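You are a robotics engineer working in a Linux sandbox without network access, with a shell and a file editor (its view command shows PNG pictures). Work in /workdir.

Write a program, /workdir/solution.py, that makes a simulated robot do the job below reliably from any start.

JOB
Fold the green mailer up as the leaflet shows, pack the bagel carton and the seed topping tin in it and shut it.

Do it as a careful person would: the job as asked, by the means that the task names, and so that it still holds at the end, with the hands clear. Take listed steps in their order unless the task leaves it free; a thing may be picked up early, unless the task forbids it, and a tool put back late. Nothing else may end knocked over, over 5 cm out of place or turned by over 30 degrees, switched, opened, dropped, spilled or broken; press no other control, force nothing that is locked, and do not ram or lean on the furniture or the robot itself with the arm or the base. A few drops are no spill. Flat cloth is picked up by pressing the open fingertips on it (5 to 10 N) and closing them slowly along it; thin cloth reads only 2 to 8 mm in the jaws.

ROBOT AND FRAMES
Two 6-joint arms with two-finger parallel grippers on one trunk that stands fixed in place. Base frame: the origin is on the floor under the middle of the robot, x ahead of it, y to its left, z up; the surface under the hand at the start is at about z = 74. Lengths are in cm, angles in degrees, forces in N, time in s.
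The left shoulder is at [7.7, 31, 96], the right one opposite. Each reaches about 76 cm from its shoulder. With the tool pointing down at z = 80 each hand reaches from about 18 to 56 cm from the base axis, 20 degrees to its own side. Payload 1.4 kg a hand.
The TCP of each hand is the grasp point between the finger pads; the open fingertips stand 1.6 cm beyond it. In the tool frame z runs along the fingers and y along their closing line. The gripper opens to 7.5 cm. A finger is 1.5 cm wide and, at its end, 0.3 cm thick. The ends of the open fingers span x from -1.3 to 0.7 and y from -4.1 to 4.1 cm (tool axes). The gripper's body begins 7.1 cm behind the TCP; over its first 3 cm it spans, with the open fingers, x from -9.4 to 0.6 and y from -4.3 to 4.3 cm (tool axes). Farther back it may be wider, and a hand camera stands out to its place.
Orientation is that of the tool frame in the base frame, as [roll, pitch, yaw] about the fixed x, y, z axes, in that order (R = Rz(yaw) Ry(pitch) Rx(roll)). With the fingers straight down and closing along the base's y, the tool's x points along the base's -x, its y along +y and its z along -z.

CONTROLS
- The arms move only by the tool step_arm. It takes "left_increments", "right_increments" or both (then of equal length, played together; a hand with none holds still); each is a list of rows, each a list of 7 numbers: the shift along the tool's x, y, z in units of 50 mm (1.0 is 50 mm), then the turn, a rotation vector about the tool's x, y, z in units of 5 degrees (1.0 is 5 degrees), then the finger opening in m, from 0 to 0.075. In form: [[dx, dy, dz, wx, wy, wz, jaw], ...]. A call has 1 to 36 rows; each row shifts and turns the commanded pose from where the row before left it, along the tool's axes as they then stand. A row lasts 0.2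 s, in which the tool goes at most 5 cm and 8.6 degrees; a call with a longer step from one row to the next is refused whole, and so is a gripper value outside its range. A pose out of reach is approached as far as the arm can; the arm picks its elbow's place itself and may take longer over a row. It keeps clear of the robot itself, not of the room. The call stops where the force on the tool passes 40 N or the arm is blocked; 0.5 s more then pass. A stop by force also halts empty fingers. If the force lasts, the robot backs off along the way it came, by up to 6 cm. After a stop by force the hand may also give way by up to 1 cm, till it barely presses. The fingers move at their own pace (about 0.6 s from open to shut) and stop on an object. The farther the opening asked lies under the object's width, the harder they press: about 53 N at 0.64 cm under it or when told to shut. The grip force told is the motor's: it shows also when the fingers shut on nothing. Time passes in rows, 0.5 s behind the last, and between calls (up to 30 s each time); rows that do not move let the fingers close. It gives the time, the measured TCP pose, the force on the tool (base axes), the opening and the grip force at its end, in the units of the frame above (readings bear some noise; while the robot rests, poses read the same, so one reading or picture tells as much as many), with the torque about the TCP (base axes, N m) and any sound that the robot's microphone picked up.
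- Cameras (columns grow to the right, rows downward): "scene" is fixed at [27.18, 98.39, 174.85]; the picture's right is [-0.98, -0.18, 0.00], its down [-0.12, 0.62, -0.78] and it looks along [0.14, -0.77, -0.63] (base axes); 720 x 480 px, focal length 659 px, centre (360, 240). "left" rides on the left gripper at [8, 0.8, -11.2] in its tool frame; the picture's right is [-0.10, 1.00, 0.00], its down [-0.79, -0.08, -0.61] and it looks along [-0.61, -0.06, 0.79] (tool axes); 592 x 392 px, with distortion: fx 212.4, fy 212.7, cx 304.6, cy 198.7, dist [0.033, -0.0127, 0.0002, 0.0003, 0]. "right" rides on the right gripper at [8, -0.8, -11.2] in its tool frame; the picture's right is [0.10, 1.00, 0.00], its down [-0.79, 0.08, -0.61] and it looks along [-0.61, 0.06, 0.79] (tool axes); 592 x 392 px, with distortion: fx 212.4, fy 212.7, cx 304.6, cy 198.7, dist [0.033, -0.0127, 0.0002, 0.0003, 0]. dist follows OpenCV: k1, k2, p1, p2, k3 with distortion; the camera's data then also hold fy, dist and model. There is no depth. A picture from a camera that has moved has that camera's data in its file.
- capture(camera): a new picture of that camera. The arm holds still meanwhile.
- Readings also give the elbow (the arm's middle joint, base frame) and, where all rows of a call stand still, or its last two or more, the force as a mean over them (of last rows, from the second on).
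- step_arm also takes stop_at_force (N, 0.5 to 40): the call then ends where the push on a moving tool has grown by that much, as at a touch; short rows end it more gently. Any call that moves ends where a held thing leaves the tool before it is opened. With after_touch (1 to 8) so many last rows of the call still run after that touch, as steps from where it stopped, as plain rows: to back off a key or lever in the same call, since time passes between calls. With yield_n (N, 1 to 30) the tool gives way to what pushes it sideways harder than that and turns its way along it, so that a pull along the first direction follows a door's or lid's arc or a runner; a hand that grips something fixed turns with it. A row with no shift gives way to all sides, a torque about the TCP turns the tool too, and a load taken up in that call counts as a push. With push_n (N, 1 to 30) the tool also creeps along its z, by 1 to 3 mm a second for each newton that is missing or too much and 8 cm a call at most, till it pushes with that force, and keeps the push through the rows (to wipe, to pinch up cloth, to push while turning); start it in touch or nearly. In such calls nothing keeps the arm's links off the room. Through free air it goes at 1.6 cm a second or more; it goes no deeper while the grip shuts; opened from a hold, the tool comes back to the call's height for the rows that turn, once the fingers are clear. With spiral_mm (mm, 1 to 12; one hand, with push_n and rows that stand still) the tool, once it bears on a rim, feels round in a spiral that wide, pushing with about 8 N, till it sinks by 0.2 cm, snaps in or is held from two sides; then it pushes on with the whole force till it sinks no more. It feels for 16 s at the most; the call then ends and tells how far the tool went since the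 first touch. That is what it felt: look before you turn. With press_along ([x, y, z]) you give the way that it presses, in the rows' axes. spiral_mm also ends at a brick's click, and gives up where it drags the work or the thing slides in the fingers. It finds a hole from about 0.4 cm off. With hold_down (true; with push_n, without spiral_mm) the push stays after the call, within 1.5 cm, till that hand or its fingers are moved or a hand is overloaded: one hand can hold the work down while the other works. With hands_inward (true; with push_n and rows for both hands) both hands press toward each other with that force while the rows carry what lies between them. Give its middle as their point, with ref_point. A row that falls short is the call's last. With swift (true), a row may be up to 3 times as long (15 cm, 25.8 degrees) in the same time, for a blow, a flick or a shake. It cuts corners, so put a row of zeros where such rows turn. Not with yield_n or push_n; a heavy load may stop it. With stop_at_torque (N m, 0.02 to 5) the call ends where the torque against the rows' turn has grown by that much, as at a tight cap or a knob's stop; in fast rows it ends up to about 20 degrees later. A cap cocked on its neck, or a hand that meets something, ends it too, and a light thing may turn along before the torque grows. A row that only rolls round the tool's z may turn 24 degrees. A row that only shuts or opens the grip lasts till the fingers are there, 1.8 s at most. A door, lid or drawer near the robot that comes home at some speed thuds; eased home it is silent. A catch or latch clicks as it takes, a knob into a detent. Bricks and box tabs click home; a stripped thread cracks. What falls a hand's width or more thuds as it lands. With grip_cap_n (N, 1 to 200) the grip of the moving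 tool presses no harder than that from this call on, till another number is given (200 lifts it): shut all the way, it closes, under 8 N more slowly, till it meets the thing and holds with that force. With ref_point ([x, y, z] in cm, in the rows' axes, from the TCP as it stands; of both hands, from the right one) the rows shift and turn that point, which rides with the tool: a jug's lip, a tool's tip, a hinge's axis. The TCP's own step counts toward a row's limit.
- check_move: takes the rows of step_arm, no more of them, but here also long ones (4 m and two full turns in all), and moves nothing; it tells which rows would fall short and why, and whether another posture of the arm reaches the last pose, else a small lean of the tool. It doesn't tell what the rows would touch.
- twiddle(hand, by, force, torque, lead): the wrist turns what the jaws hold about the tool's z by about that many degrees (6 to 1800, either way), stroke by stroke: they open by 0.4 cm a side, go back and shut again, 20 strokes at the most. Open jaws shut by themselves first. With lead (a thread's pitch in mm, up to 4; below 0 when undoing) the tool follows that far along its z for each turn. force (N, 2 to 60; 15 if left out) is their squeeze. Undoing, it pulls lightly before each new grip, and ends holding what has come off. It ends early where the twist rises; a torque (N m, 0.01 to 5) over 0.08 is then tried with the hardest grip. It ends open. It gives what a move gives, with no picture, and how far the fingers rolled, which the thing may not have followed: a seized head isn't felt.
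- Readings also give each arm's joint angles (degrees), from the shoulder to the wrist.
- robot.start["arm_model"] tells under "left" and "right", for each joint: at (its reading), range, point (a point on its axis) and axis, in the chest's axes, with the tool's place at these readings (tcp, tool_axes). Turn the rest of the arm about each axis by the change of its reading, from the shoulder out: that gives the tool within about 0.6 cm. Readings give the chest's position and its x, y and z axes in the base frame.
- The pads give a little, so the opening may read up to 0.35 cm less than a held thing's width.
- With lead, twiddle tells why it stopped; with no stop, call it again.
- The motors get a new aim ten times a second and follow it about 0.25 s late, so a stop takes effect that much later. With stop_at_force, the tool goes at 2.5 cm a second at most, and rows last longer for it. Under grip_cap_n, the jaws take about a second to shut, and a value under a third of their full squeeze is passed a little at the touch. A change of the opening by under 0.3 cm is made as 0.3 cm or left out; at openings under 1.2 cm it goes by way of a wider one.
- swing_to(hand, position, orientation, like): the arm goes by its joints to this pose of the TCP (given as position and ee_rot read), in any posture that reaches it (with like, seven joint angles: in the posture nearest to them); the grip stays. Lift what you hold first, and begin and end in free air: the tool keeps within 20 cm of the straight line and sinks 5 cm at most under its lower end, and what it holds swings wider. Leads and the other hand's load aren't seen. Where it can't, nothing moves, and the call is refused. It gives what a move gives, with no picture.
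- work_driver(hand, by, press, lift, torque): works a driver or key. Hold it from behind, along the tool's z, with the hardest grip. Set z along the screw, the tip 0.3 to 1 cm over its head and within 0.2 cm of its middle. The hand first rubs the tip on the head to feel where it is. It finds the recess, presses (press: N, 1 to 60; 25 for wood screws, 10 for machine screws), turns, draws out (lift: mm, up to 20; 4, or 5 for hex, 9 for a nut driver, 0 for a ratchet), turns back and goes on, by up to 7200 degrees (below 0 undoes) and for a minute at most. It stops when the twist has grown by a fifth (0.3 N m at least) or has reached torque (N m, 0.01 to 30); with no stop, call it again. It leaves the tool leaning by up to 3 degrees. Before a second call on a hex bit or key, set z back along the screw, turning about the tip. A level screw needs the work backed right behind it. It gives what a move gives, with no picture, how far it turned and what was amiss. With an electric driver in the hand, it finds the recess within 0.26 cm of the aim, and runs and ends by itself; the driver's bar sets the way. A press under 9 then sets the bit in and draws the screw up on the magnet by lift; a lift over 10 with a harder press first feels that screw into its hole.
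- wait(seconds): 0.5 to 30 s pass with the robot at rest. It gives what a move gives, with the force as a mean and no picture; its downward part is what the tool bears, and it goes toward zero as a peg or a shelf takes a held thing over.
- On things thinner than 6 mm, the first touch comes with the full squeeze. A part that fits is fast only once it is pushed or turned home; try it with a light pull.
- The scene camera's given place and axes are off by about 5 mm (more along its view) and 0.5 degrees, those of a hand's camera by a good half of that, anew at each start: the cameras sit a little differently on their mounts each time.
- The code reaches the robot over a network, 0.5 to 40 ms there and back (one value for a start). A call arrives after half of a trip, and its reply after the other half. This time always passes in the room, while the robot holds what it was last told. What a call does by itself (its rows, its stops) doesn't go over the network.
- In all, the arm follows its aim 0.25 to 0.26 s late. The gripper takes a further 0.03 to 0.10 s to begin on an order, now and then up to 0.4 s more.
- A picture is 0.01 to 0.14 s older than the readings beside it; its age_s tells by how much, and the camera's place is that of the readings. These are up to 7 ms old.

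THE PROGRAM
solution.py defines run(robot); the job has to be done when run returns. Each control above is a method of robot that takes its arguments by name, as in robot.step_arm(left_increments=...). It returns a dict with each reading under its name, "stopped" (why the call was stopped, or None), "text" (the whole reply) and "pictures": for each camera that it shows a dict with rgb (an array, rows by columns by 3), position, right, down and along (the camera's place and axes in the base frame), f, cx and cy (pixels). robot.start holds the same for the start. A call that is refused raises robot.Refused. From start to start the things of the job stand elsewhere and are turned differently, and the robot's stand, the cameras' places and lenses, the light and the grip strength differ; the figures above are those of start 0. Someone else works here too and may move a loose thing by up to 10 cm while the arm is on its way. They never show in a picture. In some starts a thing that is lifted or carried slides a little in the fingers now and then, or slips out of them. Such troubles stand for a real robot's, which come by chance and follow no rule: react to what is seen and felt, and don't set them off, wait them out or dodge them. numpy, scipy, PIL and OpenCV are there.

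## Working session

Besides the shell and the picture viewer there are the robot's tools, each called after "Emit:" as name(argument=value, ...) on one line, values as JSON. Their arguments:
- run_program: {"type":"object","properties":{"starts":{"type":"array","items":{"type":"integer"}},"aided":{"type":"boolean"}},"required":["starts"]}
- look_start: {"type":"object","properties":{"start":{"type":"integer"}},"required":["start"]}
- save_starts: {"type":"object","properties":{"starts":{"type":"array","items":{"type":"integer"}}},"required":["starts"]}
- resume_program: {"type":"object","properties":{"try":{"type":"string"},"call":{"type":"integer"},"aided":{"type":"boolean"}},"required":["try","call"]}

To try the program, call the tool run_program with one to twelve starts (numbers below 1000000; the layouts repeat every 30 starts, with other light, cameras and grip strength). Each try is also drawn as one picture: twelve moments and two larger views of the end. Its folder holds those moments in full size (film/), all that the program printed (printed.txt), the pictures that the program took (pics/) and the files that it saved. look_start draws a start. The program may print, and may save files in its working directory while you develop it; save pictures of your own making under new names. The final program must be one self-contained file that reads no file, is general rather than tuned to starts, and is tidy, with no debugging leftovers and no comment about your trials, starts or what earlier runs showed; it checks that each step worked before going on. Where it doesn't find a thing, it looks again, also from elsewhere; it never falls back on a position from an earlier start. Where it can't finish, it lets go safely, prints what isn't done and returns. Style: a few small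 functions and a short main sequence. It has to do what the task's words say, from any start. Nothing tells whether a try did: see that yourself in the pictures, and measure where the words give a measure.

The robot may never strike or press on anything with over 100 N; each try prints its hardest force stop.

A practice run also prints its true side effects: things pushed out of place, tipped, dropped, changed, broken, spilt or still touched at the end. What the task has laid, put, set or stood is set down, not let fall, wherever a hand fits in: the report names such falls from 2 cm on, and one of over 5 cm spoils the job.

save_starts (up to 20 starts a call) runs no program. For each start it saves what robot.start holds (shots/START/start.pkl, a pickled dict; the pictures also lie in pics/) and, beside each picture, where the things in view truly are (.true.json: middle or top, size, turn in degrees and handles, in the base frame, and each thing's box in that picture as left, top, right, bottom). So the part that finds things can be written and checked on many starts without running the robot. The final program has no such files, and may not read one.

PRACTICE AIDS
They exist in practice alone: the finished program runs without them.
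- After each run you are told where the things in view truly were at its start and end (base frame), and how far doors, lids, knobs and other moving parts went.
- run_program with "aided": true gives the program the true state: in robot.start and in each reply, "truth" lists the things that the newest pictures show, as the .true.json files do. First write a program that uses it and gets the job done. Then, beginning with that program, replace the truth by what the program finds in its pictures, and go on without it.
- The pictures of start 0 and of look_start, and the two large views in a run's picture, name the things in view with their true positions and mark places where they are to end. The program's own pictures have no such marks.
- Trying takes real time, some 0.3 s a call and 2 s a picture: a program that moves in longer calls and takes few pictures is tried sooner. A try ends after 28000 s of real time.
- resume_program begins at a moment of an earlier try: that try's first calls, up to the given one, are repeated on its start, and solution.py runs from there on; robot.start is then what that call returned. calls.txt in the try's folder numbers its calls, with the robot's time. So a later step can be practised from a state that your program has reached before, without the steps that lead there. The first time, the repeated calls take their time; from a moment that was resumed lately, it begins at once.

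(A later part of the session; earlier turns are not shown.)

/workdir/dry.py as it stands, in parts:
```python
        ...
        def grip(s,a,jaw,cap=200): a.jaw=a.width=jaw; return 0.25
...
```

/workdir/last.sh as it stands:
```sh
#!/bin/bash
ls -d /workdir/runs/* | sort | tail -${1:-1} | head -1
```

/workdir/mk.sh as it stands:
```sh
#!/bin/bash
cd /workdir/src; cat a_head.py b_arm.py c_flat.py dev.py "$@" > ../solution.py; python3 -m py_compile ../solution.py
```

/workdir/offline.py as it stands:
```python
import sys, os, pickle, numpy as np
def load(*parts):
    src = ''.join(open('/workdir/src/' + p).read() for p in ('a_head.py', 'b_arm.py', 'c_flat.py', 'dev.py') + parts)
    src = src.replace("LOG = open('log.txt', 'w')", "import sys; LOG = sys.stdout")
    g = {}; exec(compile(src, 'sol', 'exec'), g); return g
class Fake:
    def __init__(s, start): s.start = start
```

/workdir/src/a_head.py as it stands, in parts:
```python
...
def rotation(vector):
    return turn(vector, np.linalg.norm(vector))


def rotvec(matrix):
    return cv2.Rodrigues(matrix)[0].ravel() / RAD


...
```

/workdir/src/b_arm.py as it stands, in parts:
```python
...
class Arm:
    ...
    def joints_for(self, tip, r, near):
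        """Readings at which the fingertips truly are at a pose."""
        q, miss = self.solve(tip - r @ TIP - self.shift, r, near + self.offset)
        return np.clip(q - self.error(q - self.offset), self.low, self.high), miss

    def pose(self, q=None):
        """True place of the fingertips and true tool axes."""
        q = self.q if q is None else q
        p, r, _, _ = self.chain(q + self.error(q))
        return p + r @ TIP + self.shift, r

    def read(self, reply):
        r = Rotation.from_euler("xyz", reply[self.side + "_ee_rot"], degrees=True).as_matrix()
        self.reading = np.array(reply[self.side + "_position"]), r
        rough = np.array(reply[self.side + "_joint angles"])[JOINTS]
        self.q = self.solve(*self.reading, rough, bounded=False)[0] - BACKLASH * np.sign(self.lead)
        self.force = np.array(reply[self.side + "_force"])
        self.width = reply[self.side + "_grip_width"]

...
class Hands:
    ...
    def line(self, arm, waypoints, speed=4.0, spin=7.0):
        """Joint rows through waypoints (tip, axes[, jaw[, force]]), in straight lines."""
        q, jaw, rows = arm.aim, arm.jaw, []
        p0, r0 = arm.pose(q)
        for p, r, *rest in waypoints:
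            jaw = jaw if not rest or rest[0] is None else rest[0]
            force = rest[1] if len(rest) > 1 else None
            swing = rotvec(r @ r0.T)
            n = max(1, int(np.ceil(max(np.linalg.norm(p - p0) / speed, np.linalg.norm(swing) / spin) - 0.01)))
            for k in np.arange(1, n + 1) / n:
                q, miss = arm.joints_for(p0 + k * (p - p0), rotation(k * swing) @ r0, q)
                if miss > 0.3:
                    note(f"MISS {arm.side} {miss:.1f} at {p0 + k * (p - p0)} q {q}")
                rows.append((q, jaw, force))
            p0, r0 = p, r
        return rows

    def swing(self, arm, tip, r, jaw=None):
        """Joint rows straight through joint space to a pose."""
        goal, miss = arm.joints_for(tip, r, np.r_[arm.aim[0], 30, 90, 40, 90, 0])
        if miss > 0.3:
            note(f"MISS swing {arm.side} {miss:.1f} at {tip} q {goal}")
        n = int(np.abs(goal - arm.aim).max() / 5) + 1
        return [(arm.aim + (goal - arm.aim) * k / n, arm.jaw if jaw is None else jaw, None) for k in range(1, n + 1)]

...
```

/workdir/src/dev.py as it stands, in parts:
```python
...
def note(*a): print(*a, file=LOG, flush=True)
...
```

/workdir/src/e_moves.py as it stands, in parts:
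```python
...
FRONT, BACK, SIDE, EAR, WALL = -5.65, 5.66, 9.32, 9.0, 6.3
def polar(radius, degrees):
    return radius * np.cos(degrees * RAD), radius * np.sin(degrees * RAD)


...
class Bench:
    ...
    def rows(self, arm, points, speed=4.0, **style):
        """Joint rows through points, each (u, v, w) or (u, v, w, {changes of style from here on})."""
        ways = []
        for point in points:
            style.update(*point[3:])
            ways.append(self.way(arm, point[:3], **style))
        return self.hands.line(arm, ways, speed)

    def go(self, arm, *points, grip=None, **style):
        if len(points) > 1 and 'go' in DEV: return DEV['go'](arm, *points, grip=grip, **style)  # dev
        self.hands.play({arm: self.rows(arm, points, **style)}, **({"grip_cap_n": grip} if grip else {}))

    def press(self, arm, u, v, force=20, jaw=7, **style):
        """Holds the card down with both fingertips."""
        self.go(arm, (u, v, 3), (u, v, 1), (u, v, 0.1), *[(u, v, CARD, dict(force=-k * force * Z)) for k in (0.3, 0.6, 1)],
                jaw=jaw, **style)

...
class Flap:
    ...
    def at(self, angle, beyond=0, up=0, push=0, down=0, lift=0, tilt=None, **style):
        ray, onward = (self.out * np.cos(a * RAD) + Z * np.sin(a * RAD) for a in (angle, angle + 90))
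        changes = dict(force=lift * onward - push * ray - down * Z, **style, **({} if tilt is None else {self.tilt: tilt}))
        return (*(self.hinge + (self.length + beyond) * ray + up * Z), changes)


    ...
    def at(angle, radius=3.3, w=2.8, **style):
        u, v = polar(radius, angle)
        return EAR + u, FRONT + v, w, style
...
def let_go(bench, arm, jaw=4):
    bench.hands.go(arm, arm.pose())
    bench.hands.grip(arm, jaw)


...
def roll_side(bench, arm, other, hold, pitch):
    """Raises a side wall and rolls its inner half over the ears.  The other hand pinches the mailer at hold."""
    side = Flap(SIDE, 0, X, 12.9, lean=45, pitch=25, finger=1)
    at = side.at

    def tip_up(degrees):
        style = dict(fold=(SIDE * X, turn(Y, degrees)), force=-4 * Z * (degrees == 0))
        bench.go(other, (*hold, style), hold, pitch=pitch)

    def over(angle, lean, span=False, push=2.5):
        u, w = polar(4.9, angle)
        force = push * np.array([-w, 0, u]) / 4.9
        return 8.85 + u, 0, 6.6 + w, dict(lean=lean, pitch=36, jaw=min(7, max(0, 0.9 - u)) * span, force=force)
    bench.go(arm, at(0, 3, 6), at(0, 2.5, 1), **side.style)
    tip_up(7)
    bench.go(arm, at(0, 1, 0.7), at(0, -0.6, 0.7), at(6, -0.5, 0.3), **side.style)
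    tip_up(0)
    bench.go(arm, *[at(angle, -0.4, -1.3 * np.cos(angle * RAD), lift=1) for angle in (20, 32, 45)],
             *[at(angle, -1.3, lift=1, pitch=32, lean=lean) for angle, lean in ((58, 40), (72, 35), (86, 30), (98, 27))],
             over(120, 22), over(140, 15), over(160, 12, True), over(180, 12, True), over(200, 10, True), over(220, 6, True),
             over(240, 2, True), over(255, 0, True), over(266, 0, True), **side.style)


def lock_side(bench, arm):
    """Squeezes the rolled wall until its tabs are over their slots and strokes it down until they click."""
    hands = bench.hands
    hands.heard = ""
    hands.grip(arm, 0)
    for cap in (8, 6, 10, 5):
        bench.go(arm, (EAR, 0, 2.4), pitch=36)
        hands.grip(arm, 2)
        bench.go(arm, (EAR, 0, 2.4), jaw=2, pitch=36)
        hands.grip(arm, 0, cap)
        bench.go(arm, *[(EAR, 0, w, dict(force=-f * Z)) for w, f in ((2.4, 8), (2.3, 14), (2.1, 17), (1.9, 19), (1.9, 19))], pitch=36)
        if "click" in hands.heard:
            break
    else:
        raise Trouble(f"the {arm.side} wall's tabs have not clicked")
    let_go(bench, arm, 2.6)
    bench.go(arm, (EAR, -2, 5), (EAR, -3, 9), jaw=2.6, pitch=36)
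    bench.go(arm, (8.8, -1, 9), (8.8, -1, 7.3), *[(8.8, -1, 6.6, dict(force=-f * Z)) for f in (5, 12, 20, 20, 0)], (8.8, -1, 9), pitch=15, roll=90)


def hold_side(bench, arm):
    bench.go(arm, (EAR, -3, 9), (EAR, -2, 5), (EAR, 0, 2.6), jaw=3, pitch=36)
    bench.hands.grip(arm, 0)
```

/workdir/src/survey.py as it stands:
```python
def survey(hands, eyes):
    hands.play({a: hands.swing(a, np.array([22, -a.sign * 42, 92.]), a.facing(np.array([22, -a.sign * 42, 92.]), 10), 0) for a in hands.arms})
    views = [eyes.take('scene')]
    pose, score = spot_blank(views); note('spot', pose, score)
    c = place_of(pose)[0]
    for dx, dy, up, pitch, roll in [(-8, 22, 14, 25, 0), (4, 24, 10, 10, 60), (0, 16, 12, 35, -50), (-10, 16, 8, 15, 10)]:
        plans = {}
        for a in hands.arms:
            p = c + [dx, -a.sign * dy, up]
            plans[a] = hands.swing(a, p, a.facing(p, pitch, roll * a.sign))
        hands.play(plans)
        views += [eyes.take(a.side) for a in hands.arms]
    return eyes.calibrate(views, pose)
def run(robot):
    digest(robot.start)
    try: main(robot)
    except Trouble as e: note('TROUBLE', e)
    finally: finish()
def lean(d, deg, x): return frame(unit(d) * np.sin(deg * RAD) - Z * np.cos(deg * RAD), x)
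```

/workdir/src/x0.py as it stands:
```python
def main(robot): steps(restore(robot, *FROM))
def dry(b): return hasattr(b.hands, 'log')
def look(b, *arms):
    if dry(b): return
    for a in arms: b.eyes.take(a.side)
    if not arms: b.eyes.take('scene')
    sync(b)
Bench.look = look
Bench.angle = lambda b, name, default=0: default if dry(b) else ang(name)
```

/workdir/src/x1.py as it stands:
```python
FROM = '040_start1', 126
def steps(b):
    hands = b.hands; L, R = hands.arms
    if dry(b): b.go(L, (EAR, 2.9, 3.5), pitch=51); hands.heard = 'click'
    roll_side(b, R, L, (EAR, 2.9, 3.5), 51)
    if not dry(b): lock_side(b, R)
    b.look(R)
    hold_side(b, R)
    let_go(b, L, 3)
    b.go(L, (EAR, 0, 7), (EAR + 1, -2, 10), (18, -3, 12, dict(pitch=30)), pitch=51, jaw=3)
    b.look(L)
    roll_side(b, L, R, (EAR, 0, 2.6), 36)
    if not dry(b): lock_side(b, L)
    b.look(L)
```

```bash
cd /workdir && python3 - <<'E'
s=open('src/b_arm.py').read()
old=s[s.index("        q, jaw, rows = arm.aim, arm.jaw, []"):s.index("    def swing")]
new='''        q, jaw0, rows = arm.aim, arm.jaw, []
        p0, r0 = arm.pose(q)
        for p, r, *rest in waypoints:
            jaw = jaw0 if not rest or rest[0] is None else rest[0]
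            force = rest[1] if len(rest) > 1 else None
            swing = rotvec(r @ r0.T)
            n = max(1, int(np.ceil(max(np.linalg.norm(p - p0) / speed, np.linalg.norm(swing) / spin, abs(jaw - jaw0) / 2) - 0.01)))
            for k in np.arange(1, n + 1) / n:
                q, miss = arm.joints_for(p0 + k * (p - p0), rotation(k * swing) @ r0, q)
                if miss > 0.3:
                    note(f"MISS {arm.side} {miss:.1f} at {p0 + k * (p - p0)} q {q}")
                rows.append((q, jaw0 + k * (jaw - jaw0), force))
            p0, r0, jaw0 = p, r, jaw
        return rows

'''
s=s.replace(old,new)
open('src/b_arm.py','w').write(s)
s=open('src/e_moves.py').read()
s=s.replace('''             over(120, 22), over(140, 15), over(160, 12, True), over(180, 12, True), over(200, 10, True), over(220, 6, True),
             over(240, 2, True), over(255, 0, True), over(266, 0, True), **side.style)
''','''             over(120, 22), over(140, 15), speed=1.5, **side.style)
    bench.go(arm, over(148, 12, True), speed=1, **side.style)
    bench.go(arm, *[over(angle, lean, True) for angle, lean in ((160, 12), (180, 12), (200, 10), (220, 6), (240, 2), (255, 0), (266, 0))],
             speed=0.8, **side.style)
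''')
open('src/e_moves.py','w').write(s)
E
./mk.sh e_moves.py survey.py x0.py x1.py
```

```text
(no output)
```

Emit:
resume_program(try="040_start1", call=126, aided=true)

```text
start 1: the program ran to its end; ended at 239 s after 28 calls; force stops 0; side effects: post box left back ear is still touched; post box right inner is still touched; post box front is still touched; picture: runs/055_start1/film.png
truly, at the start (base frame, cm): green mailer middle [37.5, -7.0, 74.1], turned -91.0 degrees; bagel carton middle [49.2, 28.5, 75.1], turned 33.0 degrees; green mailer inside top [37.9, -7.0, 74.3], turned -91.0 degrees; seed topping tin middle [47.7, -26.5, 74.8], turned -11.0 degrees; green mailer right inner wall middle [37.3, -26.4, 74.1], turned to 0.0 degrees (shut 90.0, open 0.0); green mailer right wall top middle [37.3, -23.0, 74.1], turned to 0.0 degrees (shut 90.0, open 0.0); green mailer right front ear middle [28.7, -18.4, 74.1], turned to -0.0 degrees (shut 90.0, open 0.0); green mailer left inner wall middle [37.7, 12.4, 74.1], turned to 0.0 degrees (shut 90.0, open 0.0); green mailer right outer wall middle [37.3, -19.5, 74.1], turned to -0.0 degrees (shut 90.0, open 0.0); green mailer left wall top middle [37.7, 9.0, 74.1], turned to 0.0 degrees (shut 90.0, open 0.0); green mailer right back ear middle [46.0, -18.6, 74.1], turned to 0.0 degrees (shut 90.0, open 0.0)
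truly, at the end (base frame, cm): green mailer middle [41.2, -4.1, 74.1], turned -82.0 degrees; bagel carton middle [49.2, 28.5, 75.1], turned 33.0 degrees; seed topping tin middle [47.7, -26.5, 74.8], turned -11.0 degrees; green mailer left back ear middle [43.1, 5.8, 77.2], turned to 78.1 degrees (shut 90.0, open 0.0); green mailer right inner wall middle [42.2, -11.6, 77.7], turned to 74.1 degrees (shut 90.0, open 0.0); green mailer right outer wall middle [42.4, -13.4, 77.3], turned to 88.7 degrees (shut 90.0, open 0.0); green mailer right wall top middle [42.4, -13.1, 80.5], turned to 84.2 degrees (shut 90.0, open 0.0); green mailer left outer wall middle [39.5, 8.3, 74.2], turned to 0.3 degrees (shut 90.0, open 0.0); green mailer left front ear middle [36.5, 4.4, 77.5], turned to 90.5 degrees (shut 90.0, open 0.0); green mailer front wall middle [35.2, -4.9, 77.2], turned to 82.8 degrees (shut 90.0, open 0.0); green mailer left wall top middle [39.0, 11.8, 74.2], turned to 0.0 degrees (shut 90.0, open 0.0); green mailer left lid wing middle [45.4, 7.1, 86.0], turned to 0.0 degrees (shut 90.0, open 0.0); green mailer back wall middle [46.8, -3.3, 77.3], turned to 89.9 degrees (shut 90.0, open 0.0); green mailer left inner wall middle [38.6, 15.2, 74.2], turned to 0.0 degrees (shut 90.0, open 0.0); green mailer lid middle [46.8, -3.3, 85.9], turned to -0.0 degrees (shut 90.0, open 0.0); green mailer right lid wing middle [48.2, -13.7, 86.0], turned to 0.0 degrees (shut 90.0, open 0.0)
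truly, parts that move: green mailer right inner wall turns from 90 (shut) to 0 (open) degrees: 0 at the start, 0 to 79.2 on the way, 74.1 at the end; green mailer right wall top turns from 90 (shut) to 0 (open) degrees: 0 at the start, 0 to 97.3 on the way, 84.2 at the end; green mailer right front ear turns from 90 (shut) to 0 (open) degrees: -0 at the start, -0 to 90.7 on the way, 89.3 at the end; green mailer left inner wall turns from 90 (shut) to 0 (open) degrees: 0 at the start, 0 to 0 on the way, 0 at the end; green mailer right outer wall turns from 90 (shut) to 0 (open) degrees: -0 at the start, -0 to 90.4 on the way, 88.7 at the end; green mailer left wall top turns from 90 (shut) to 0 (open) degrees: 0 at the start, 0 to 0 on the way, 0 at the end; green mailer right back ear turns from 90 (shut) to 0 (open) degrees: 0 at the start, 0 to 90.4 on the way, 89.4 at the end; green mailer left back ear turns from 90 (shut) to 0 (open) degrees: 89.5 at the start, 78.1 to 89.5 on the way, 78.1 at the end
```

```bash
cd /workdir && cat $(./last.sh)/log.txt | cut -c1-200 | head -70
```

```text
127  R(24.6 -0.2 0.8) e(-0.2 -0.2 -0.2) F(1 0 3) j0.0 bw=90 lbe=89  
128  L(-9.5 3.1 3.7) e(-0.1 0.2 0.2) F(2 3 2) j0.2 M(40.1 -2.4 -91 tilt6) lbe=88 low=6  
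129  R(21.3 -0.4 1.3) e(-0.3 -0.4 -0.3) F(1 -0 -5) j0.0 row=2  
130  L(-9.1 2.9 3.6) e(-0.1 0.1 0.1) F(-4 -3 8) j0.2 M(40.0 -2.4 -91) riw=5 row=10 rwt=5  
131  R(5.4 -0.6 9.2) e(0.3 -0.6 -0.5) F(6 -3 1) j0.0 M(40.1 -2.4 -91) rbe=90 rfe=91 riw=14 row=90 rwt=47  
132  R(6.4 -0.2 8.6) e(-0.8 -0.2 -0.0) F(0 -2 5) j5.1 M(40.0 -2.4 -91) bw=90 riw=12 rwt=56  
133  R(8.7 3.1 6.5) e(-0.4 3.1 4.8) F(-2 -6 20) j1.4 M(41.6 -2.6 -82) lbe=81 rfe=90 riw=10 rwt=92  
134  R(8.4 4.3 6.6) e(-0.8 4.3 4.9) F(1 -1 13) j0.0 lfe=90 rbe=89 rfe=89 riw=3 row=86 rwt=94  
135  R(6.6 2.3 4.4) e(-2.4 2.3 2.0) F(-0 2 4) j0.0 fw=85 riw=46 row=88 rwt=90  
136  R(6.7 1.5 3.9) e(-2.3 1.5 1.5) F(-1 1 3) j2.0 M(41.5 -2.8 -83) rfe=90 riw=58 row=89 rwt=96  
137  R(6.7 1.4 3.7) e(-2.3 1.4 1.3) F(-4 3 1) j2.0 M(41.5 -2.9 -83) fw=86 rbe=90 riw=62 rwt=97  
138  R(7.5 0.8 3.2) e(-1.5 0.9 0.8) F(-2 -0 2) j0.0 rfe=89 riw=58  
139  R(7.9 0.6 2.1) e(-1.1 0.6 0.2) F(-2 3 17) j0.0 fw=85 riw=65 rwt=96  
140  R(7.8 0.6 2.8) e(-1.2 0.6 0.4) F(-4 4 -3) j0.0 M(41.4 -3.0 -83) riw=66 rwt=94  
141  R(7.5 0.7 2.9) e(-1.5 0.7 0.5) F(-3 2 -3) j2.0 M(41.3 -3.7 -82) lbe=79 riw=69 rwt=93  
142  R(7.6 0.7 2.9) e(-1.4 0.7 0.5) F(-5 3 -2) j2.0 rwt=94  
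143  R(8.0 0.4 2.8) e(-1.0 0.4 0.4) F(-4 2 -1) j0.0 rbe=89 riw=62 rwt=92  
144  R(8.3 0.5 1.8) e(-0.7 0.5 -0.1) F(-3 5 16) j0.0 fw=84 riw=67 rwt=90  
145  R(8.0 0.3 2.5) e(-1.0 0.3 0.1) F(1 -0 -2) j0.0 M(41.2 -3.7 -83) riw=68 rwt=89  
146  R(7.8 0.5 2.7) e(-1.2 0.5 0.3) F(-2 2 -3) j2.0 M(41.2 -3.9 -82) lbe=78 rbe=90 riw=75  
147  R(7.8 0.5 2.8) e(-1.2 0.5 0.4) F(0 -1 -2) j2.0 M(41.3 -3.9 -82)  
148  R(7.9 0.5 2.9) e(-1.1 0.5 0.5) F(-2 1 -2) j0.0 rbe=89 riw=64 rwt=88  
149  R(8.3 0.4 1.7) e(-0.7 0.4 -0.2) F(-3 4 17) j0.0 fw=83 riw=70 rwt=87  
150  R(8.2 0.5 2.4) e(-0.8 0.5 0.0) F(-4 4 -4) j0.0 M(41.2 -3.9 -82) riw=72 rwt=86  
151  R(8.0 0.5 2.5) e(-1.0 0.5 0.1) F(-3 1 -3) j2.0 M(41.2 -4.1 -82) riw=79  
152  R(8.0 0.5 2.5) e(-1.0 0.5 0.1) F(-3 2 -3) j2.0   
153  R(8.2 0.4 2.5) e(-0.8 0.4 0.1) F(-3 2 -3) j0.0 riw=70 rwt=85  
154  R(8.6 0.4 1.5) e(-0.4 0.4 -0.4) F(-3 5 15) j0.0 riw=74 rwt=84  
TROUBLE the right wall's tabs have not clicked
```

```bash
cd /workdir && python3 - <<'E'
s=open('src/e_moves.py').read()
s=s.replace("def over(angle, lean, span=False, push=2.5):","def over(angle, lean, jaw=0, push=2.5):").replace("jaw=min(7, max(0, 0.9 - u)) * span,","jaw=jaw,")
s=s.replace("over(148, 12, True)","over(148, 10, 7.4)")
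s=s.replace("*[over(angle, lean, True) for angle, lean in ((160, 12), (180, 12), (200, 10), (220, 6), (240, 2), (255, 0), (266, 0))],",
 "over(165, 8, 7.4), over(185, 8, 7.4), over(205, 8, 7), over(225, 5, 5), over(242, 2, 3.4), over(255, 0, 2.4), over(266, 0, 1.6),")
open('src/e_moves.py','w').write(s)
E
./mk.sh e_moves.py survey.py x0.py x1.py;  python3 dry.py e_moves.py,x0.py,x1.py 36,0,-90 2>&1 | sed -n '6,8p'
```

```text
18 rows R(5.1 -0.0 9.7)(42 10 132 1 104 42) | guard 3.7 body/fing phys 5.4 low 4.0 lim 22 trunk 0 lid 0.9
 4 rows R(8.3 -0.0 8.5)(39 9 135 1 105 38) | guard 4.6 body/fing phys 6.1 low 11.0 lim 38 trunk 8 lid 1.7
13 rows R(9.3 -0.0 1.7)(42 24 134 -7 113 36) | guard 4.1 j5b/j5 phys 7.0 low 4.6 lim 36 trunk 8 lid 1.7
```

Emit:
resume_program(try="040_start1", call=126, aided=true)

```text
start 1: the program ran to its end; ended at 226 s after 14 calls; force stops 1, the hardest at 40 N; side effects: post box left back ear is still touched; post box right inner is still touched; picture: runs/056_start1/film.png
truly, at the start (base frame, cm): green mailer middle [37.5, -7.0, 74.1], turned -91.0 degrees; bagel carton middle [49.2, 28.5, 75.1], turned 33.0 degrees; green mailer inside top [37.9, -7.0, 74.3], turned -91.0 degrees; seed topping tin middle [47.7, -26.5, 74.8], turned -11.0 degrees; green mailer right inner wall middle [37.3, -26.4, 74.1], turned to 0.0 degrees (shut 90.0, open 0.0); green mailer right wall top middle [37.3, -23.0, 74.1], turned to 0.0 degrees (shut 90.0, open 0.0); green mailer right front ear middle [28.7, -18.4, 74.1], turned to -0.0 degrees (shut 90.0, open 0.0); green mailer left inner wall middle [37.7, 12.4, 74.1], turned to 0.0 degrees (shut 90.0, open 0.0); green mailer right outer wall middle [37.3, -19.5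, 74.1], turned to -0.0 degrees (shut 90.0, open 0.0); green mailer left wall top middle [37.7, 9.0, 74.1], turned to 0.0 degrees (shut 90.0, open 0.0); green mailer right back ear middle [46.0, -18.6, 74.1], turned to 0.0 degrees (shut 90.0, open 0.0)
truly, at the end (base frame, cm): green mailer middle [41.9, -1.7, 74.3], turned -84.0 degrees; bagel carton middle [49.2, 28.5, 75.1], turned 33.0 degrees; seed topping tin middle [47.7, -26.5, 74.8], turned -11.0 degrees; green mailer left back ear middle [44.1, 7.8, 77.4], turned to 84.6 degrees (shut 90.0, open 0.0); green mailer right wall top middle [43.2, -14.2, 79.9], turned to 32.6 degrees (shut 90.0, open 0.0); green mailer right inner wall middle [43.1, -14.0, 83.3], turned to 2.2 degrees (shut 90.0, open 0.0); green mailer right outer wall middle [43.0, -12.6, 76.9], turned to 59.9 degrees (shut 90.0, open 0.0); green mailer right front ear middle [38.7, -11.6, 77.7], turned to 78.0 degrees (shut 90.0, open 0.0); green mailer left outer wall middle [40.7, 10.8, 74.5], turned to 0.6 degrees (shut 90.0, open 0.0); green mailer left front ear middle [36.9, 6.8, 78.1], turned to 90.5 degrees (shut 90.0, open 0.0); green mailer right back ear middle [45.9, -10.4, 77.1], turned to 88.1 degrees (shut 90.0, open 0.0); green mailer left lid wing middle [46.2, 9.1, 86.3], turned to 0.0 degrees (shut 90.0, open 0.0); green mailer left wall top middle [40.3, 14.2, 74.6], turned to 0.0 degrees (shut 90.0, open 0.0); green mailer right lid wing middle [48.3, -11.8, 86.0], turned to 0.0 degrees (shut 90.0, open 0.0); green mailer back wall middle [47.5, -1.2, 77.5], turned to 91.2 degrees (shut 90.0, open 0.0); green mailer left inner wall middle [40.0, 17.6, 74.7], turned to -0.0 degrees (shut 90.0, open 0.0)
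truly, parts that move: green mailer right inner wall turns from 90 (shut) to 0 (open) degrees: 0 at the start, -3.9 to 13.9 on the way, 2.2 at the end; green mailer right wall top turns from 90 (shut) to 0 (open) degrees: 0 at the start, 0 to 51.3 on the way, 32.6 at the end; green mailer right front ear turns from 90 (shut) to 0 (open) degrees: -0 at the start, -0 to 90.7 on the way, 78 at the end; green mailer left inner wall turns from 90 (shut) to 0 (open) degrees: 0 at the start, 0 to 0 on the way, -0 at the end; green mailer right outer wall turns from 90 (shut) to 0 (open) degrees: -0 at the start, -0 to 90.4 on the way, 59.9 at the end; green mailer left wall top turns from 90 (shut) to 0 (open) degrees: 0 at the start, 0 to 0 on the way, 0 at the end; green mailer right back ear turns from 90 (shut) to 0 (open) degrees: 0 at the start, 0 to 90.1 on the way, 88.1 at the end; green mailer left back ear turns from 90 (shut) to 0 (open) degrees: 89.5 at the start, 84.6 to 89.5 on the way, 84.6 at the end
```

```bash
cd /workdir && cat $(./last.sh)/log.txt | cut -c1-200 | head -70
```

```text
127  R(24.6 -0.2 0.8) e(-0.2 -0.2 -0.2) F(1 0 3) j0.0 bw=90 lbe=89  
128  L(-9.5 3.1 3.7) e(-0.1 0.2 0.2) F(1 1 1) j0.2 M(40.1 -2.4 -91 tilt7) lbe=88 low=7  
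129  R(21.4 -0.4 1.3) e(-0.2 -0.4 -0.3) F(1 0 -4) j0.0   
130  L(-9.1 2.9 3.6) e(-0.1 0.0 0.1) F(-2 -2 7) j0.2 M(40.0 -2.4 -91) riw=5 row=10 rwt=5  
131  R(5.3 -0.6 9.3) e(0.2 -0.6 -0.5) F(6 -2 2) j0.0 M(40.1 -2.4 -90) rbe=90 rfe=91 riw=14 row=90 rwt=47  
132  R(8.0 -0.5 8.2) e(-0.3 -0.5 -0.3) F(-2 2 0) j7.4 M(40.1 -2.4 -91) bw=90 rbe=88 riw=2 row=69 rwt=25  
133  R(11.5 -0.5 3.8) e(2.2 -0.5 2.1) F(1 -7 23) j3.0 M(40.4 -1.9 -90) rbe=87 rfe=68 row=49 rwt=51  
134  R(11.4 -0.5 4.1) e(2.1 -0.5 2.3) F(3 -12 26) j2.6 row=53 rwt=48  
135  R(11.4 -0.5 4.1) e(2.1 -0.5 2.4) F(3 -12 26) j2.5 M(40.5 -1.9 -90) row=54  
136  R(9.5 1.3 5.7) e(0.5 1.3 3.3) F(-3 -2 7) j0.4 M(41.7 -1.9 -86 tilt1) lbe=86 lfe=90 rbe=89 rfe=88 riw=-4 row=86 rwt=13 stopped in row 1 (right hand): the held thing left the tool; the commanded po
137  R(10.1 1.5 5.7) e(0.6 0.2 -0.0) F(-1 1 3) j2.0 rbe=88 rfe=89 row=73 rwt=23  
138  R(10.7 2.4 5.0) e(1.7 2.4 2.6) F(4 -7 22) j2.1 M(41.8 -1.7 -85 tilt1) bw=91 lbe=85 rfe=78 row=62 rwt=38  
139  R(10.7 2.5 5.0) e(1.7 2.5 2.6) F(5 -6 19) j2.1 row=61 rwt=39  
140  R(11.7 3.1 5.1) e(2.7 3.1 3.2) F(0 -1 1) j2.0 M(41.9 -1.7 -84 tilt1) riw=2 row=60 rwt=33 stopped in row 6 (right hand): the force on the tool passed its limit at 40 N (the readings are from after
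TROUBLE stopped
```

```bash
cd /workdir && python3 - <<'E'
s=open('src/e_moves.py').read()
a=s.index("             *[at(angle, -1.3, lift=1, pitch=32"); b=s.index("def lock_side")
s=s[:a]+'''             at(58, -1.3, lift=1, pitch=32, lean=38), at(72, -1.5, lift=1, lean=30, jaw=3), at(86, -1.7, lift=1, lean=24, jaw=7.4),
             at(98, -1.7, lift=1, lean=20), speed=1.5, **side.style)
    bench.go(arm, over(120, 18), over(140, 14), over(160, 10), over(180, 8), over(200, 8, 7), over(222, 5, 5), over(242, 2, 3.4),
             over(255, 0, 2.4), over(266, 0, 1.6), speed=0.9, **side.style)


'''+s[b:]
s=s.replace("def over(angle, lean, jaw=0, push=2.5):\n        u, w = polar(4.9, angle)\n        force = push * np.array([-w, 0, u]) / 4.9","def over(angle, lean, jaw=7.4):\n        u, w = polar(4.6, angle)\n        force = np.array([-w, 0, u]) / 2")
open('src/e_moves.py','w').write(s)
E
./mk.sh e_moves.py survey.py x0.py x1.py;  python3 dry.py e_moves.py,x0.py,x1.py 36,0,-90 2>&1 | sed -n '6,7p'
```

```text
16 rows R(11.2 -0.0 9.8)(28 3 140 -0 89 34) | guard 10.1 body/fing phys 10.6 low 4.0 lim 23 trunk 1 lid 0.9
16 rows R(9.3 -0.0 2.0)(42 23 134 -6 113 36) | guard 4.2 j5b/j5 phys 7.3 low 4.9 lim 31 trunk 5 lid 1.3
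```

Emit:
resume_program(try="040_start1", call=126, aided=true)

```text
start 1: the program ran to its end; ended at 294 s after 68 calls; force stops 0; side effects: post box right side is still touched; post box right inner is still touched; picture: runs/057_start1/film.png
truly, at the start (base frame, cm): green mailer middle [37.5, -7.0, 74.1], turned -91.0 degrees; bagel carton middle [49.2, 28.5, 75.1], turned 33.0 degrees; green mailer inside top [37.9, -7.0, 74.3], turned -91.0 degrees; seed topping tin middle [47.7, -26.5, 74.8], turned -11.0 degrees; green mailer right inner wall middle [37.3, -26.4, 74.1], turned to 0.0 degrees (shut 90.0, open 0.0); green mailer right wall top middle [37.3, -23.0, 74.1], turned to 0.0 degrees (shut 90.0, open 0.0); green mailer right front ear middle [28.7, -18.4, 74.1], turned to -0.0 degrees (shut 90.0, open 0.0); green mailer left inner wall middle [37.7, 12.4, 74.1], turned to 0.0 degrees (shut 90.0, open 0.0); green mailer right outer wall middle [37.3, -19.5, 74.1], turned to -0.0 degrees (shut 90.0, open 0.0); green mailer left wall top middle [37.7, 9.0, 74.1], turned to 0.0 degrees (shut 90.0, open 0.0); green mailer right back ear middle [46.0, -18.6, 74.1], turned to 0.0 degrees (shut 90.0, open 0.0)
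truly, at the end (base frame, cm): green mailer middle [39.7, -2.7, 74.1], turned -92.0 degrees; bagel carton middle [49.2, 28.5, 75.1], turned 33.0 degrees; green mailer inside top [40.1, -2.7, 74.3], turned -92.0 degrees; seed topping tin middle [47.7, -26.5, 74.8], turned -11.0 degrees; green mailer right inner wall middle [39.5, -11.4, 77.4], turned to 91.2 degrees (shut 90.0, open 0.0); green mailer right outer wall middle [39.5, -12.0, 77.3], turned to 90.3 degrees (shut 90.0, open 0.0); green mailer right front ear middle [36.3, -11.6, 77.2], turned to 89.8 degrees (shut 90.0, open 0.0); green mailer right wall top middle [39.5, -11.7, 80.5], turned to 89.3 degrees (shut 90.0, open 0.0); green mailer left wall top middle [40.0, 6.3, 80.5], turned to 81.3 degrees (shut 90.0, open 0.0); green mailer left inner wall middle [40.0, 5.9, 77.5], turned to 97.9 degrees (shut 90.0, open 0.0); green mailer left outer wall middle [40.0, 6.6, 77.3], turned to 89.6 degrees (shut 90.0, open 0.0); green mailer left front ear middle [36.8, 6.4, 77.2], turned to 89.5 degrees (shut 90.0, open 0.0); green mailer left lid wing middle [46.0, 7.6, 86.0], turned to 0.0 degrees (shut 90.0, open 0.0); green mailer left back ear middle [43.2, 6.2, 77.2], turned to 89.5 degrees (shut 90.0, open 0.0); green mailer front wall middle [34.0, -2.6, 77.3], turned to 88.7 degrees (shut 90.0, open 0.0); green mailer right lid wing middle [45.4, -13.4, 86.0], turned to 0.0 degrees (shut 90.0, open 0.0)
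truly, parts that move: green mailer right inner wall turns from 90 (shut) to 0 (open) degrees: 0 at the start, 0 to 110.2 on the way, 91.2 at the end; green mailer right wall top turns from 90 (shut) to 0 (open) degrees: 0 at the start, 0 to 89.3 on the way, 89.3 at the end; green mailer right front ear turns from 90 (shut) to 0 (open) degrees: -0 at the start, -0 to 90.7 on the way, 89.8 at the end; green mailer left inner wall turns from 90 (shut) to 0 (open) degrees: 0 at the start, 0 to 111.2 on the way, 97.9 at the end; green mailer right outer wall turns from 90 (shut) to 0 (open) degrees: -0 at the start, -0 to 90.4 on the way, 90.3 at the end; green mailer left wall top turns from 90 (shut) to 0 (open) degrees: 0 at the start, 0 to 89 on the way, 81.3 at the end; green mailer right back ear turns from 90 (shut) to 0 (open) degrees: 0 at the start, 0 to 90.1 on the way, 89.5 at the end; green mailer left back ear turns from 90 (shut) to 0 (open) degrees: 89.5 at the start, 73.8 to 90 on the way, 89.5 at the end
```

```bash
cd /workdir && cat $(./last.sh)/log.txt | cut -c1-200 | head -70
```

```text
127  R(24.6 -0.2 0.8) e(-0.2 -0.2 -0.2) F(1 0 3) j0.0 bw=90 lbe=89  
128  L(-9.5 3.1 3.7) e(-0.1 0.2 0.2) F(1 1 1) j0.2 M(40.1 -2.4 -91 tilt7) lbe=88 low=7  
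129  R(21.4 -0.4 1.3) e(-0.2 -0.4 -0.3) F(1 0 -4) j0.0   
130  L(-9.1 2.9 3.6) e(-0.1 0.0 0.1) F(-2 -2 7) j0.2 M(40.0 -2.4 -91) riw=5 row=10 rwt=5  
131  R(11.3 -0.1 9.7) e(0.0 -0.1 -0.1) F(4 1 1) j7.4 M(40.1 -2.5 -90) rbe=90 rfe=91 riw=12 row=90 rwt=14  
132  R(8.7 0.2 2.6) e(-0.6 0.2 0.5) F(0 -3 5) j1.7 M(40.2 -2.6 -90) fw=85 lbe=87 rfe=90 riw=90 rwt=78  
133  R(9.1 0.2 2.6) e(-0.2 0.2 0.6) F(-4 -1 2) j0.9 riw=110 rwt=70  
134  R(9.1 0.2 2.6) e(-0.2 0.2 0.6) F(-2 0 2) j0.9   
135  R(9.0 0.1 2.7) e(-0.0 0.1 0.3) F(2 -1 3) j0.9 M(40.1 -2.5 -90) lbe=88 riw=109 rwt=71  
136  R(8.9 0.1 2.7) e(-0.1 0.1 0.3) F(3 -2 2) j2.0 rwt=69  
137  R(8.9 -0.1 2.3) e(-0.1 -0.1 -0.1) F(2 -3 2) j2.0   
138  R(8.9 -0.2 2.3) e(-0.1 -0.2 -0.1) F(-0 -3 1) j1.0 riw=110  
139  R(8.9 -0.2 2.3) e(-0.1 -0.2 -0.1) F(1 -2 1) j1.0   
140  R(9.3 -1.7 0.4) e(0.3 -1.7 -1.5) F(-1 2 15) j0.9 M(40.0 -2.6 -91) fw=82 lfe=90 riw=105 rwt=75  
141  R(9.3 -1.4 1.0) e(0.3 -1.4 -1.4) F(-1 -0 -9) j0.9 M(40.0 -3.0 -91 tilt1) riw=106 rwt=74  
142  R(9.1 -0.1 2.0) e(0.1 -0.1 -0.3) F(-1 0 -3) j2.0 M(40.0 -3.0 -90 tilt1) lbe=87 rwt=73  
143  R(9.1 -0.1 2.3) e(0.0 -0.0 -0.1) F(-1 1 -2) j2.0   
144  R(9.2 -0.1 2.2) e(0.2 -0.1 -0.2) F(-1 0 0) j0.9 M(40.0 -2.8 -91 tilt1) lbe=88 rwt=74  
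145  R(9.2 -0.1 2.2) e(0.2 -0.1 -0.2) F(-0 -0 0) j0.9 fw=83  
146  R(9.4 -0.9 1.6) e(0.4 -0.9 -0.3) F(3 -2 24) j0.9 M(39.8 -2.7 -92) riw=102 rwt=78  
147  R(9.0 -0.5 1.9) e(0.0 -0.5 -0.5) F(4 -5 -2) j0.9 rwt=79  
148  R(9.0 -0.2 2.1) e(-0.0 -0.2 -0.3) F(1 -2 -2) j2.0 riw=101 rwt=78  
149  R(9.0 -0.0 2.3) e(0.0 -0.0 -0.1) F(-1 2 -2) j2.0   
150  R(9.1 0.1 2.3) e(0.1 0.1 -0.1) F(-1 1 -0) j0.9 M(39.9 -2.7 -92) riw=102 rwt=79  
151  R(9.1 0.1 2.3) e(0.1 0.1 -0.1) F(-1 1 0) j0.9   
152  R(9.5 -0.3 1.6) e(0.5 -0.3 -0.3) F(1 -1 21) j0.9 M(39.8 -2.7 -92) fw=87 riw=100 rwt=80  ['heard: click, click']
153  R(9.1 0.1 1.8) e(-0.4 0.4 0.2) F(-0 -1 6) j0.9 fw=88  
154  R(9.2 -0.0 1.4) e(-0.3 0.2 -0.2) F(0 0 1) j2.6   
155  R(8.9 -2.9 9.0) e(-0.1 0.1 0.0) F(1 -1 -4) j2.6 M(39.9 -2.7 -92)  
156  R(8.8 -1.2 8.7) e(0.0 -0.2 -0.3) F(0 1 -3) j0.0 riw=90 rwt=89  
158  R(9.0 -0.1 2.5) e(-0.0 -0.1 -0.1) F(2 -4 3) j3.1 fw=88  
159  R(8.9 0.0 2.6) e(-0.1 0.1 -0.0) F(0 -1 2) j0.9 riw=91  
160  R(8.9 0.1 2.6) e(-0.1 0.1 -0.0) F(1 -3 2) j0.9   
161  L(-9.0 3.2 3.7) e(0.0 0.1 0.1) F(-2 -2 5) j0.2   
162  L(-9.0 3.2 3.8) e(0.0 0.1 0.2) F(-1 -1 1) j3.0 lbe=74  
163  L(-18.0 -3.2 11.9) e(-0.0 -0.2 -0.1) F(-1 -1 -2) j3.0   
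165  L(-24.9 -0.2 0.8) e(-0.2 -0.1 -0.2) F(-0 -2 5) j0.0 lbe=74  
166  R(9.2 0.1 2.6) e(-0.1 0.1 -0.0) F(-3 3 -1) j0.9 M(39.9 -2.7 -91 tilt6)  
167  L(-21.6 -0.3 1.3) e(0.0 -0.3 -0.3) F(-0 3 -4) j0.0   
168  R(9.2 -0.2 2.6) e(0.2 -0.1 -0.0) F(5 -3 6) j0.9 M(39.6 -3.0 -91) liw=2 low=6 lwt=3  
169  L(-11.2 0.1 10.0) e(0.1 0.1 0.1) F(-4 -5 0) j7.4 M(39.7 -3.0 -92) bw=86 lbe=90 liw=7 low=90 lwt=13  
170  L(-8.4 0.2 2.7) e(0.9 0.2 0.7) F(-0 -3 3) j2.0 M(39.7 -2.8 -92) lbe=89 lfe=89 liw=76 low=89 lwt=89  
171  L(-8.5 0.3 2.7) e(0.8 0.3 0.7) F(2 -1 4) j1.8 liw=81 lwt=85  
172  L(-8.5 0.3 2.7) e(0.8 0.3 0.7) F(3 -1 3) j1.8 liw=82  
173  L(-8.7 0.3 2.9) e(0.3 0.3 0.5) F(-3 -2 4) j0.9 fw=87 lbe=90 lfe=90 liw=110 low=90 lwt=70  
174  L(-8.7 0.4 2.9) e(0.3 0.4 0.5) F(-0 1 -0) j2.0 liw=109  
175  L(-8.7 0.4 2.9) e(0.3 0.4 0.5) F(-0 0 1) j2.0   
176  L(-8.8 0.4 2.9) e(0.3 0.4 0.5) F(1 0 1) j0.9 fw=86 liw=111 lwt=69  
177  L(-8.8 0.4 2.9) e(0.3 0.4 0.5) F(-1 0 1) j0.9   
178  L(-9.0 -0.4 2.1) e(-0.0 -0.4 0.2) F(0 -1 24) j0.9 liw=109 lwt=71  
179  L(-8.8 0.3 2.8) e(0.2 0.3 0.4) F(-3 -1 3) j0.9   
180  L(-8.8 0.3 2.8) e(0.2 0.3 0.4) F(-1 -0 -1) j2.0 fw=87 lwt=69  
181  L(-8.9 0.1 2.4) e(0.1 0.1 -0.0) F(-2 -2 0) j2.0   
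182  L(-8.9 0.0 2.3) e(0.1 0.0 -0.1) F(-2 -2 2) j0.9 M(39.7 -2.7 -92) liw=110 lwt=70  
183  L(-8.9 0.0 2.3) e(0.2 0.0 -0.1) F(-2 -2 2) j0.9   
184  L(-9.0 -0.7 1.6) e(-0.0 -0.6 -0.3) F(2 -1 22) j0.9 liw=108 lwt=72  
185  L(-8.9 0.1 2.3) e(0.2 0.1 -0.1) F(-2 -2 -4) j0.9   
186  L(-8.9 0.1 2.3) e(0.2 0.1 -0.1) F(-1 -0 -2) j2.0 liw=106 lwt=73  
187  L(-8.9 0.1 2.3) e(0.1 0.1 -0.1) F(0 -2 -2) j2.0   
188  L(-8.9 0.2 2.4) e(0.1 0.2 0.0) F(3 2 0) j0.9 lwt=74  
189  L(-8.9 0.2 2.4) e(0.1 0.2 0.0) F(0 0 -0) j0.9   
190  L(-9.1 -0.6 1.0) e(-0.1 -0.6 -0.9) F(2 2 16) j0.9 bw=88 fw=88 liw=98 lwt=82  ['heard: click, click']
191  L(-8.7 -0.1 1.4) e(0.4 0.6 0.5) F(-2 -2 4) j0.9   
192  L(-8.8 -0.1 1.3) e(0.3 0.6 0.4) F(-1 -0 3) j2.6 lwt=81  
193  L(-9.0 -3.2 8.9) e(0.0 -0.2 -0.1) F(-0 1 -4) j2.6 fw=89  
194  L(-8.7 -1.1 8.2) e(0.1 -0.1 -0.8) F(0 1 3) j0.0 bw=89  ['left hand out of reach, approached as far as the arm can: row 15 (row 15: the arm would meet the other arm; short by 1.1 cm and 0.0 degree
TROUBLE stopped
```

```bash
cd /workdir && cat >> src/e_moves.py <<'E'


WING, LID = 8.22, 10.97
BESIDE = dict(lean=60, pitch=0, roll=90)


def hold_lid(bench, arm):
    """Pinches the standing lid from the side, over its flat wing."""
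    bench.go(arm, (18, 0, 16), (18, BACK, 15), (10, BACK + 0.2, 14), (5, BACK + 0.2, 13), jaw=5, **BESIDE)
    bench.hands.grip(arm, 0)


def crease_wing(bench, arm):
    """Sweeps a wing of the standing lid round and pinches it flat against the lid."""
    def at(angle, radius=3.8, **style):
        u, v = polar(radius, angle)
        return WING + u, BACK - v, 13, style
    style = dict(BESIDE, jaw=7, finger=1)
    bench.go(arm, (18, 0, 16, dict(jaw=2)), (18, BACK + 2.5, 14), at(-35, 4.5), at(-15), at(0, jaw=4), at(20, jaw=7), speed=2.5, **style)
    bench.go(arm, *[at(angle) for angle in range(40, 141, 20)], at(150, jaw=5), at(160, jaw=3), at(170, jaw=1.5), at(174, jaw=1.2),
             speed=1, **style)
    bench.hands.grip(arm, 0)


def leave_lid(bench, arm):
    bench.hands.grip(arm, 2.5)
    bench.go(arm, (4.6, BACK - 1.5, 13, dict(jaw=5)), (6, BACK - 2.5, 13, dict(jaw=7.4)), (9, BACK - 2.5, 13), (14, BACK - 2.5, 14), speed=1.5, **BESIDE)
E
cat > src/x1.py <<'E'
FROM = '057_start1', 193
def steps(b):
    hands = b.hands; L, R = hands.arms
    if dry(b): hold_side(b, R); b.go(L, (9, -3, 9), pitch=36)
    let_go(b, R, 3)
    b.go(R, (EAR, -2, 5), (EAR, -3, 9), (18, -3, 12), jaw=3, pitch=36)
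    b.go(L, (8.8, -1, 9), (8.8, -1, 7.3), *[(8.8, -1, 6.6, dict(force=-f * Z)) for f in (5, 12, 20, 20, 0)], (8.8, -1, 9), pitch=15, roll=90)
    b.look(L)
    hold_lid(b, L)
    b.look(R)
    crease_wing(b, R)
    b.look(R)
    hands.grip(L, 4); b.go(L, (10, BACK, 14), (18, BACK, 15), jaw=4, **BESIDE)
    crease_wing(b, L)
    b.look(L)
    leave_lid(b, R); b.look(R)
    leave_lid(b, L); b.look(L)
E
./mk.sh e_moves.py survey.py x0.py x1.py;  python3 dry.py e_moves.py,x0.py,x1.py 36,0,-90 2>&1 | tail -9; python3 dry.py e_moves.py,x0.py,x1.py 42,0,-90 2>&1 | tail -9
```

```text
21 rows L(-8.8 -1.0 9.0)(47 23 111 36 101 -44) | guard 9.3 j5b/j5 phys 10.2 low 10.7 lim 41 trunk 8 lid 2.3
16 rows L(-5.0 5.9 13.0)(18 24 112 16 34 -57) | guard 12.5 j5b/j5 phys 13.9 low 9.5 lim 20 trunk 13 lid -5.1
25 rows R(11.8 7.9 13.0)(7 28 104 36 31 -76) | guard 17.5 fing/fing phys 15.9 low 9.5 lim 20 trunk 2 lid -7.8
16 rows R(4.4 5.9 13.0)(19 25 112 15 35 -56) | guard 10.0 fing/fing phys 8.5 low 9.5 lim 27 trunk 20 lid -7.5
 5 rows L(-18.0 5.7 15.0)(-2 25 103 56 30 -95) | guard 12.5 fing/fing phys 11.2 low 10.0 lim 21 trunk 20 lid -4.8
13 rows L(-11.8 7.9 13.0)(7 28 104 36 31 -76) | guard 16.9 fing/fing phys 15.4 low 9.5 lim 20 trunk 19 lid -7.8
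16 rows L(-4.4 5.9 13.0)(19 25 112 15 35 -56) | guard 9.4 fing/fing phys 8.0 low 9.5 lim 27 trunk 20 lid -7.5
10 rows R(14.0 3.2 14.0)(4 19 115 39 30 -82) | guard 9.5 fing/fing phys 8.1 low 9.5 lim 26 trunk 16 lid -4.0
10 rows L(-14.0 3.2 14.0)(4 19 115 39 30 -82) | guard 19.2 fing/fing phys 17.7 low 9.5 lim 26 trunk 16 lid -4.0
21 rows L(-8.8 -1.0 9.0)(40 31 98 39 100 -51) | guard 10.1 j5/j5 phys 10.6 low 10.7 lim 47 trunk 14 lid 2.3
16 rows L(-5.0 5.9 13.0)(15 36 93 26 33 -61) | guard 13.2 j5/j5 phys 14.3 low 9.5 lim 21 trunk 20 lid -5.1
25 rows R(11.8 7.9 13.0)(6 40 84 45 30 -78) | guard 17.5 fing/fing phys 15.9 low 9.5 lim 20 trunk 7 lid -7.8
16 rows R(4.4 5.9 13.0)(16 36 93 25 33 -60) | guard 10.0 fing/fing phys 8.5 low 9.5 lim 26 trunk 29 lid -7.5
 5 rows L(-18.0 5.7 15.0)(-2 37 84 63 30 -94) | guard 12.5 fing/fing phys 11.2 low 10.0 lim 22 trunk 30 lid -4.8
13 rows L(-11.8 7.9 13.0)(6 40 84 45 30 -78) | guard 16.9 fing/fing phys 15.4 low 9.5 lim 20 trunk 27 lid -7.8
16 rows L(-4.4 5.9 13.0)(16 36 93 25 33 -60) | guard 9.4 fing/fing phys 8.0 low 9.5 lim 26 trunk 29 lid -7.5
10 rows R(14.0 3.2 14.0)(4 31 97 46 30 -83) | guard 9.5 fing/fing phys 8.1 low 9.5 lim 26 trunk 25 lid -4.0
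10 rows L(-14.0 3.2 14.0)(4 31 97 46 30 -83) | guard 19.2 fing/fing phys 17.7 low 9.5 lim 26 trunk 25 lid -4.0
```

Emit:
resume_program(try="057_start1", call=193, aided=true)

```text
start 1: the program ran to its end; ended at 337 s after 26 calls; force stops 0; side effects: none; picture: runs/058_start1/film.png
truly, at the start (base frame, cm): green mailer middle [37.5, -7.0, 74.1], turned -91.0 degrees; bagel carton middle [49.2, 28.5, 75.1], turned 33.0 degrees; green mailer inside top [37.9, -7.0, 74.3], turned -91.0 degrees; seed topping tin middle [47.7, -26.5, 74.8], turned -11.0 degrees; green mailer right inner wall middle [37.3, -26.4, 74.1], turned to 0.0 degrees (shut 90.0, open 0.0); green mailer right wall top middle [37.3, -23.0, 74.1], turned to 0.0 degrees (shut 90.0, open 0.0); green mailer right front ear middle [28.7, -18.4, 74.1], turned to -0.0 degrees (shut 90.0, open 0.0); green mailer left inner wall middle [37.7, 12.4, 74.1], turned to 0.0 degrees (shut 90.0, open 0.0); green mailer right outer wall middle [37.3, -19.5, 74.1], turned to -0.0 degrees (shut 90.0, open 0.0); green mailer left wall top middle [37.7, 9.0, 74.1], turned to 0.0 degrees (shut 90.0, open 0.0); green mailer right back ear middle [46.0, -18.6, 74.1], turned to 0.0 degrees (shut 90.0, open 0.0)
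truly, at the end (base frame, cm): green mailer middle [40.8, -3.9, 74.1], turned -90.0 degrees; bagel carton middle [49.2, 28.5, 75.1], turned 33.0 degrees; seed topping tin middle [47.7, -26.5, 74.8], turned -11.0 degrees; green mailer right lid wing middle [44.2, -11.6, 86.0], turned to 103.1 degrees (shut 90.0, open 0.0); green mailer left lid wing middle [44.1, 3.9, 86.0], turned to 100.6 degrees (shut 90.0, open 0.0); green mailer right wall top middle [40.9, -13.0, 80.5], turned to 88.1 degrees (shut 90.0, open 0.0); green mailer left wall top middle [40.7, 5.1, 80.5], turned to 89.0 degrees (shut 90.0, open 0.0); green mailer right outer wall middle [40.9, -13.3, 77.3], turned to 89.6 degrees (shut 90.0, open 0.0); green mailer right inner wall middle [40.8, -12.6, 77.4], turned to 91.3 degrees (shut 90.0, open 0.0); green mailer left outer wall middle [40.7, 5.4, 77.3], turned to 89.6 degrees (shut 90.0, open 0.0); green mailer right front ear middle [37.7, -13.0, 77.2], turned to 89.5 degrees (shut 90.0, open 0.0); green mailer left inner wall middle [40.7, 4.7, 77.4], turned to 90.3 degrees (shut 90.0, open 0.0); green mailer left front ear middle [37.6, 5.1, 77.2], turned to 89.5 degrees (shut 90.0, open 0.0); green mailer lid middle [46.4, -3.9, 85.9], turned to 0.1 degrees (shut 90.0, open 0.0); green mailer tuck flap middle [46.4, -3.9, 94.2], turned to -0.1 degrees (shut 90.0, open 0.0); green mailer back wall middle [46.4, -3.9, 77.3], turned to 90.0 degrees (shut 90.0, open 0.0)
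truly, parts that move: green mailer right inner wall turns from 90 (shut) to 0 (open) degrees: 0 at the start, 0 to 110.2 on the way, 91.3 at the end; green mailer right wall top turns from 90 (shut) to 0 (open) degrees: 0 at the start, 0 to 89.3 on the way, 88.1 at the end; green mailer right front ear turns from 90 (shut) to 0 (open) degrees: -0 at the start, -0 to 90.7 on the way, 89.5 at the end; green mailer left inner wall turns from 90 (shut) to 0 (open) degrees: 0 at the start, 0 to 111.2 on the way, 90.3 at the end; green mailer right outer wall turns from 90 (shut) to 0 (open) degrees: -0 at the start, -0 to 90.4 on the way, 89.6 at the end; green mailer left wall top turns from 90 (shut) to 0 (open) degrees: 0 at the start, 0 to 89 on the way, 89 at the end; green mailer right back ear turns from 90 (shut) to 0 (open) degrees: 0 at the start, 0 to 90.1 on the way, 89.5 at the end; green mailer left back ear turns from 90 (shut) to 0 (open) degrees: 89.5 at the start, 73.8 to 90 on the way, 89.5 at the end
```

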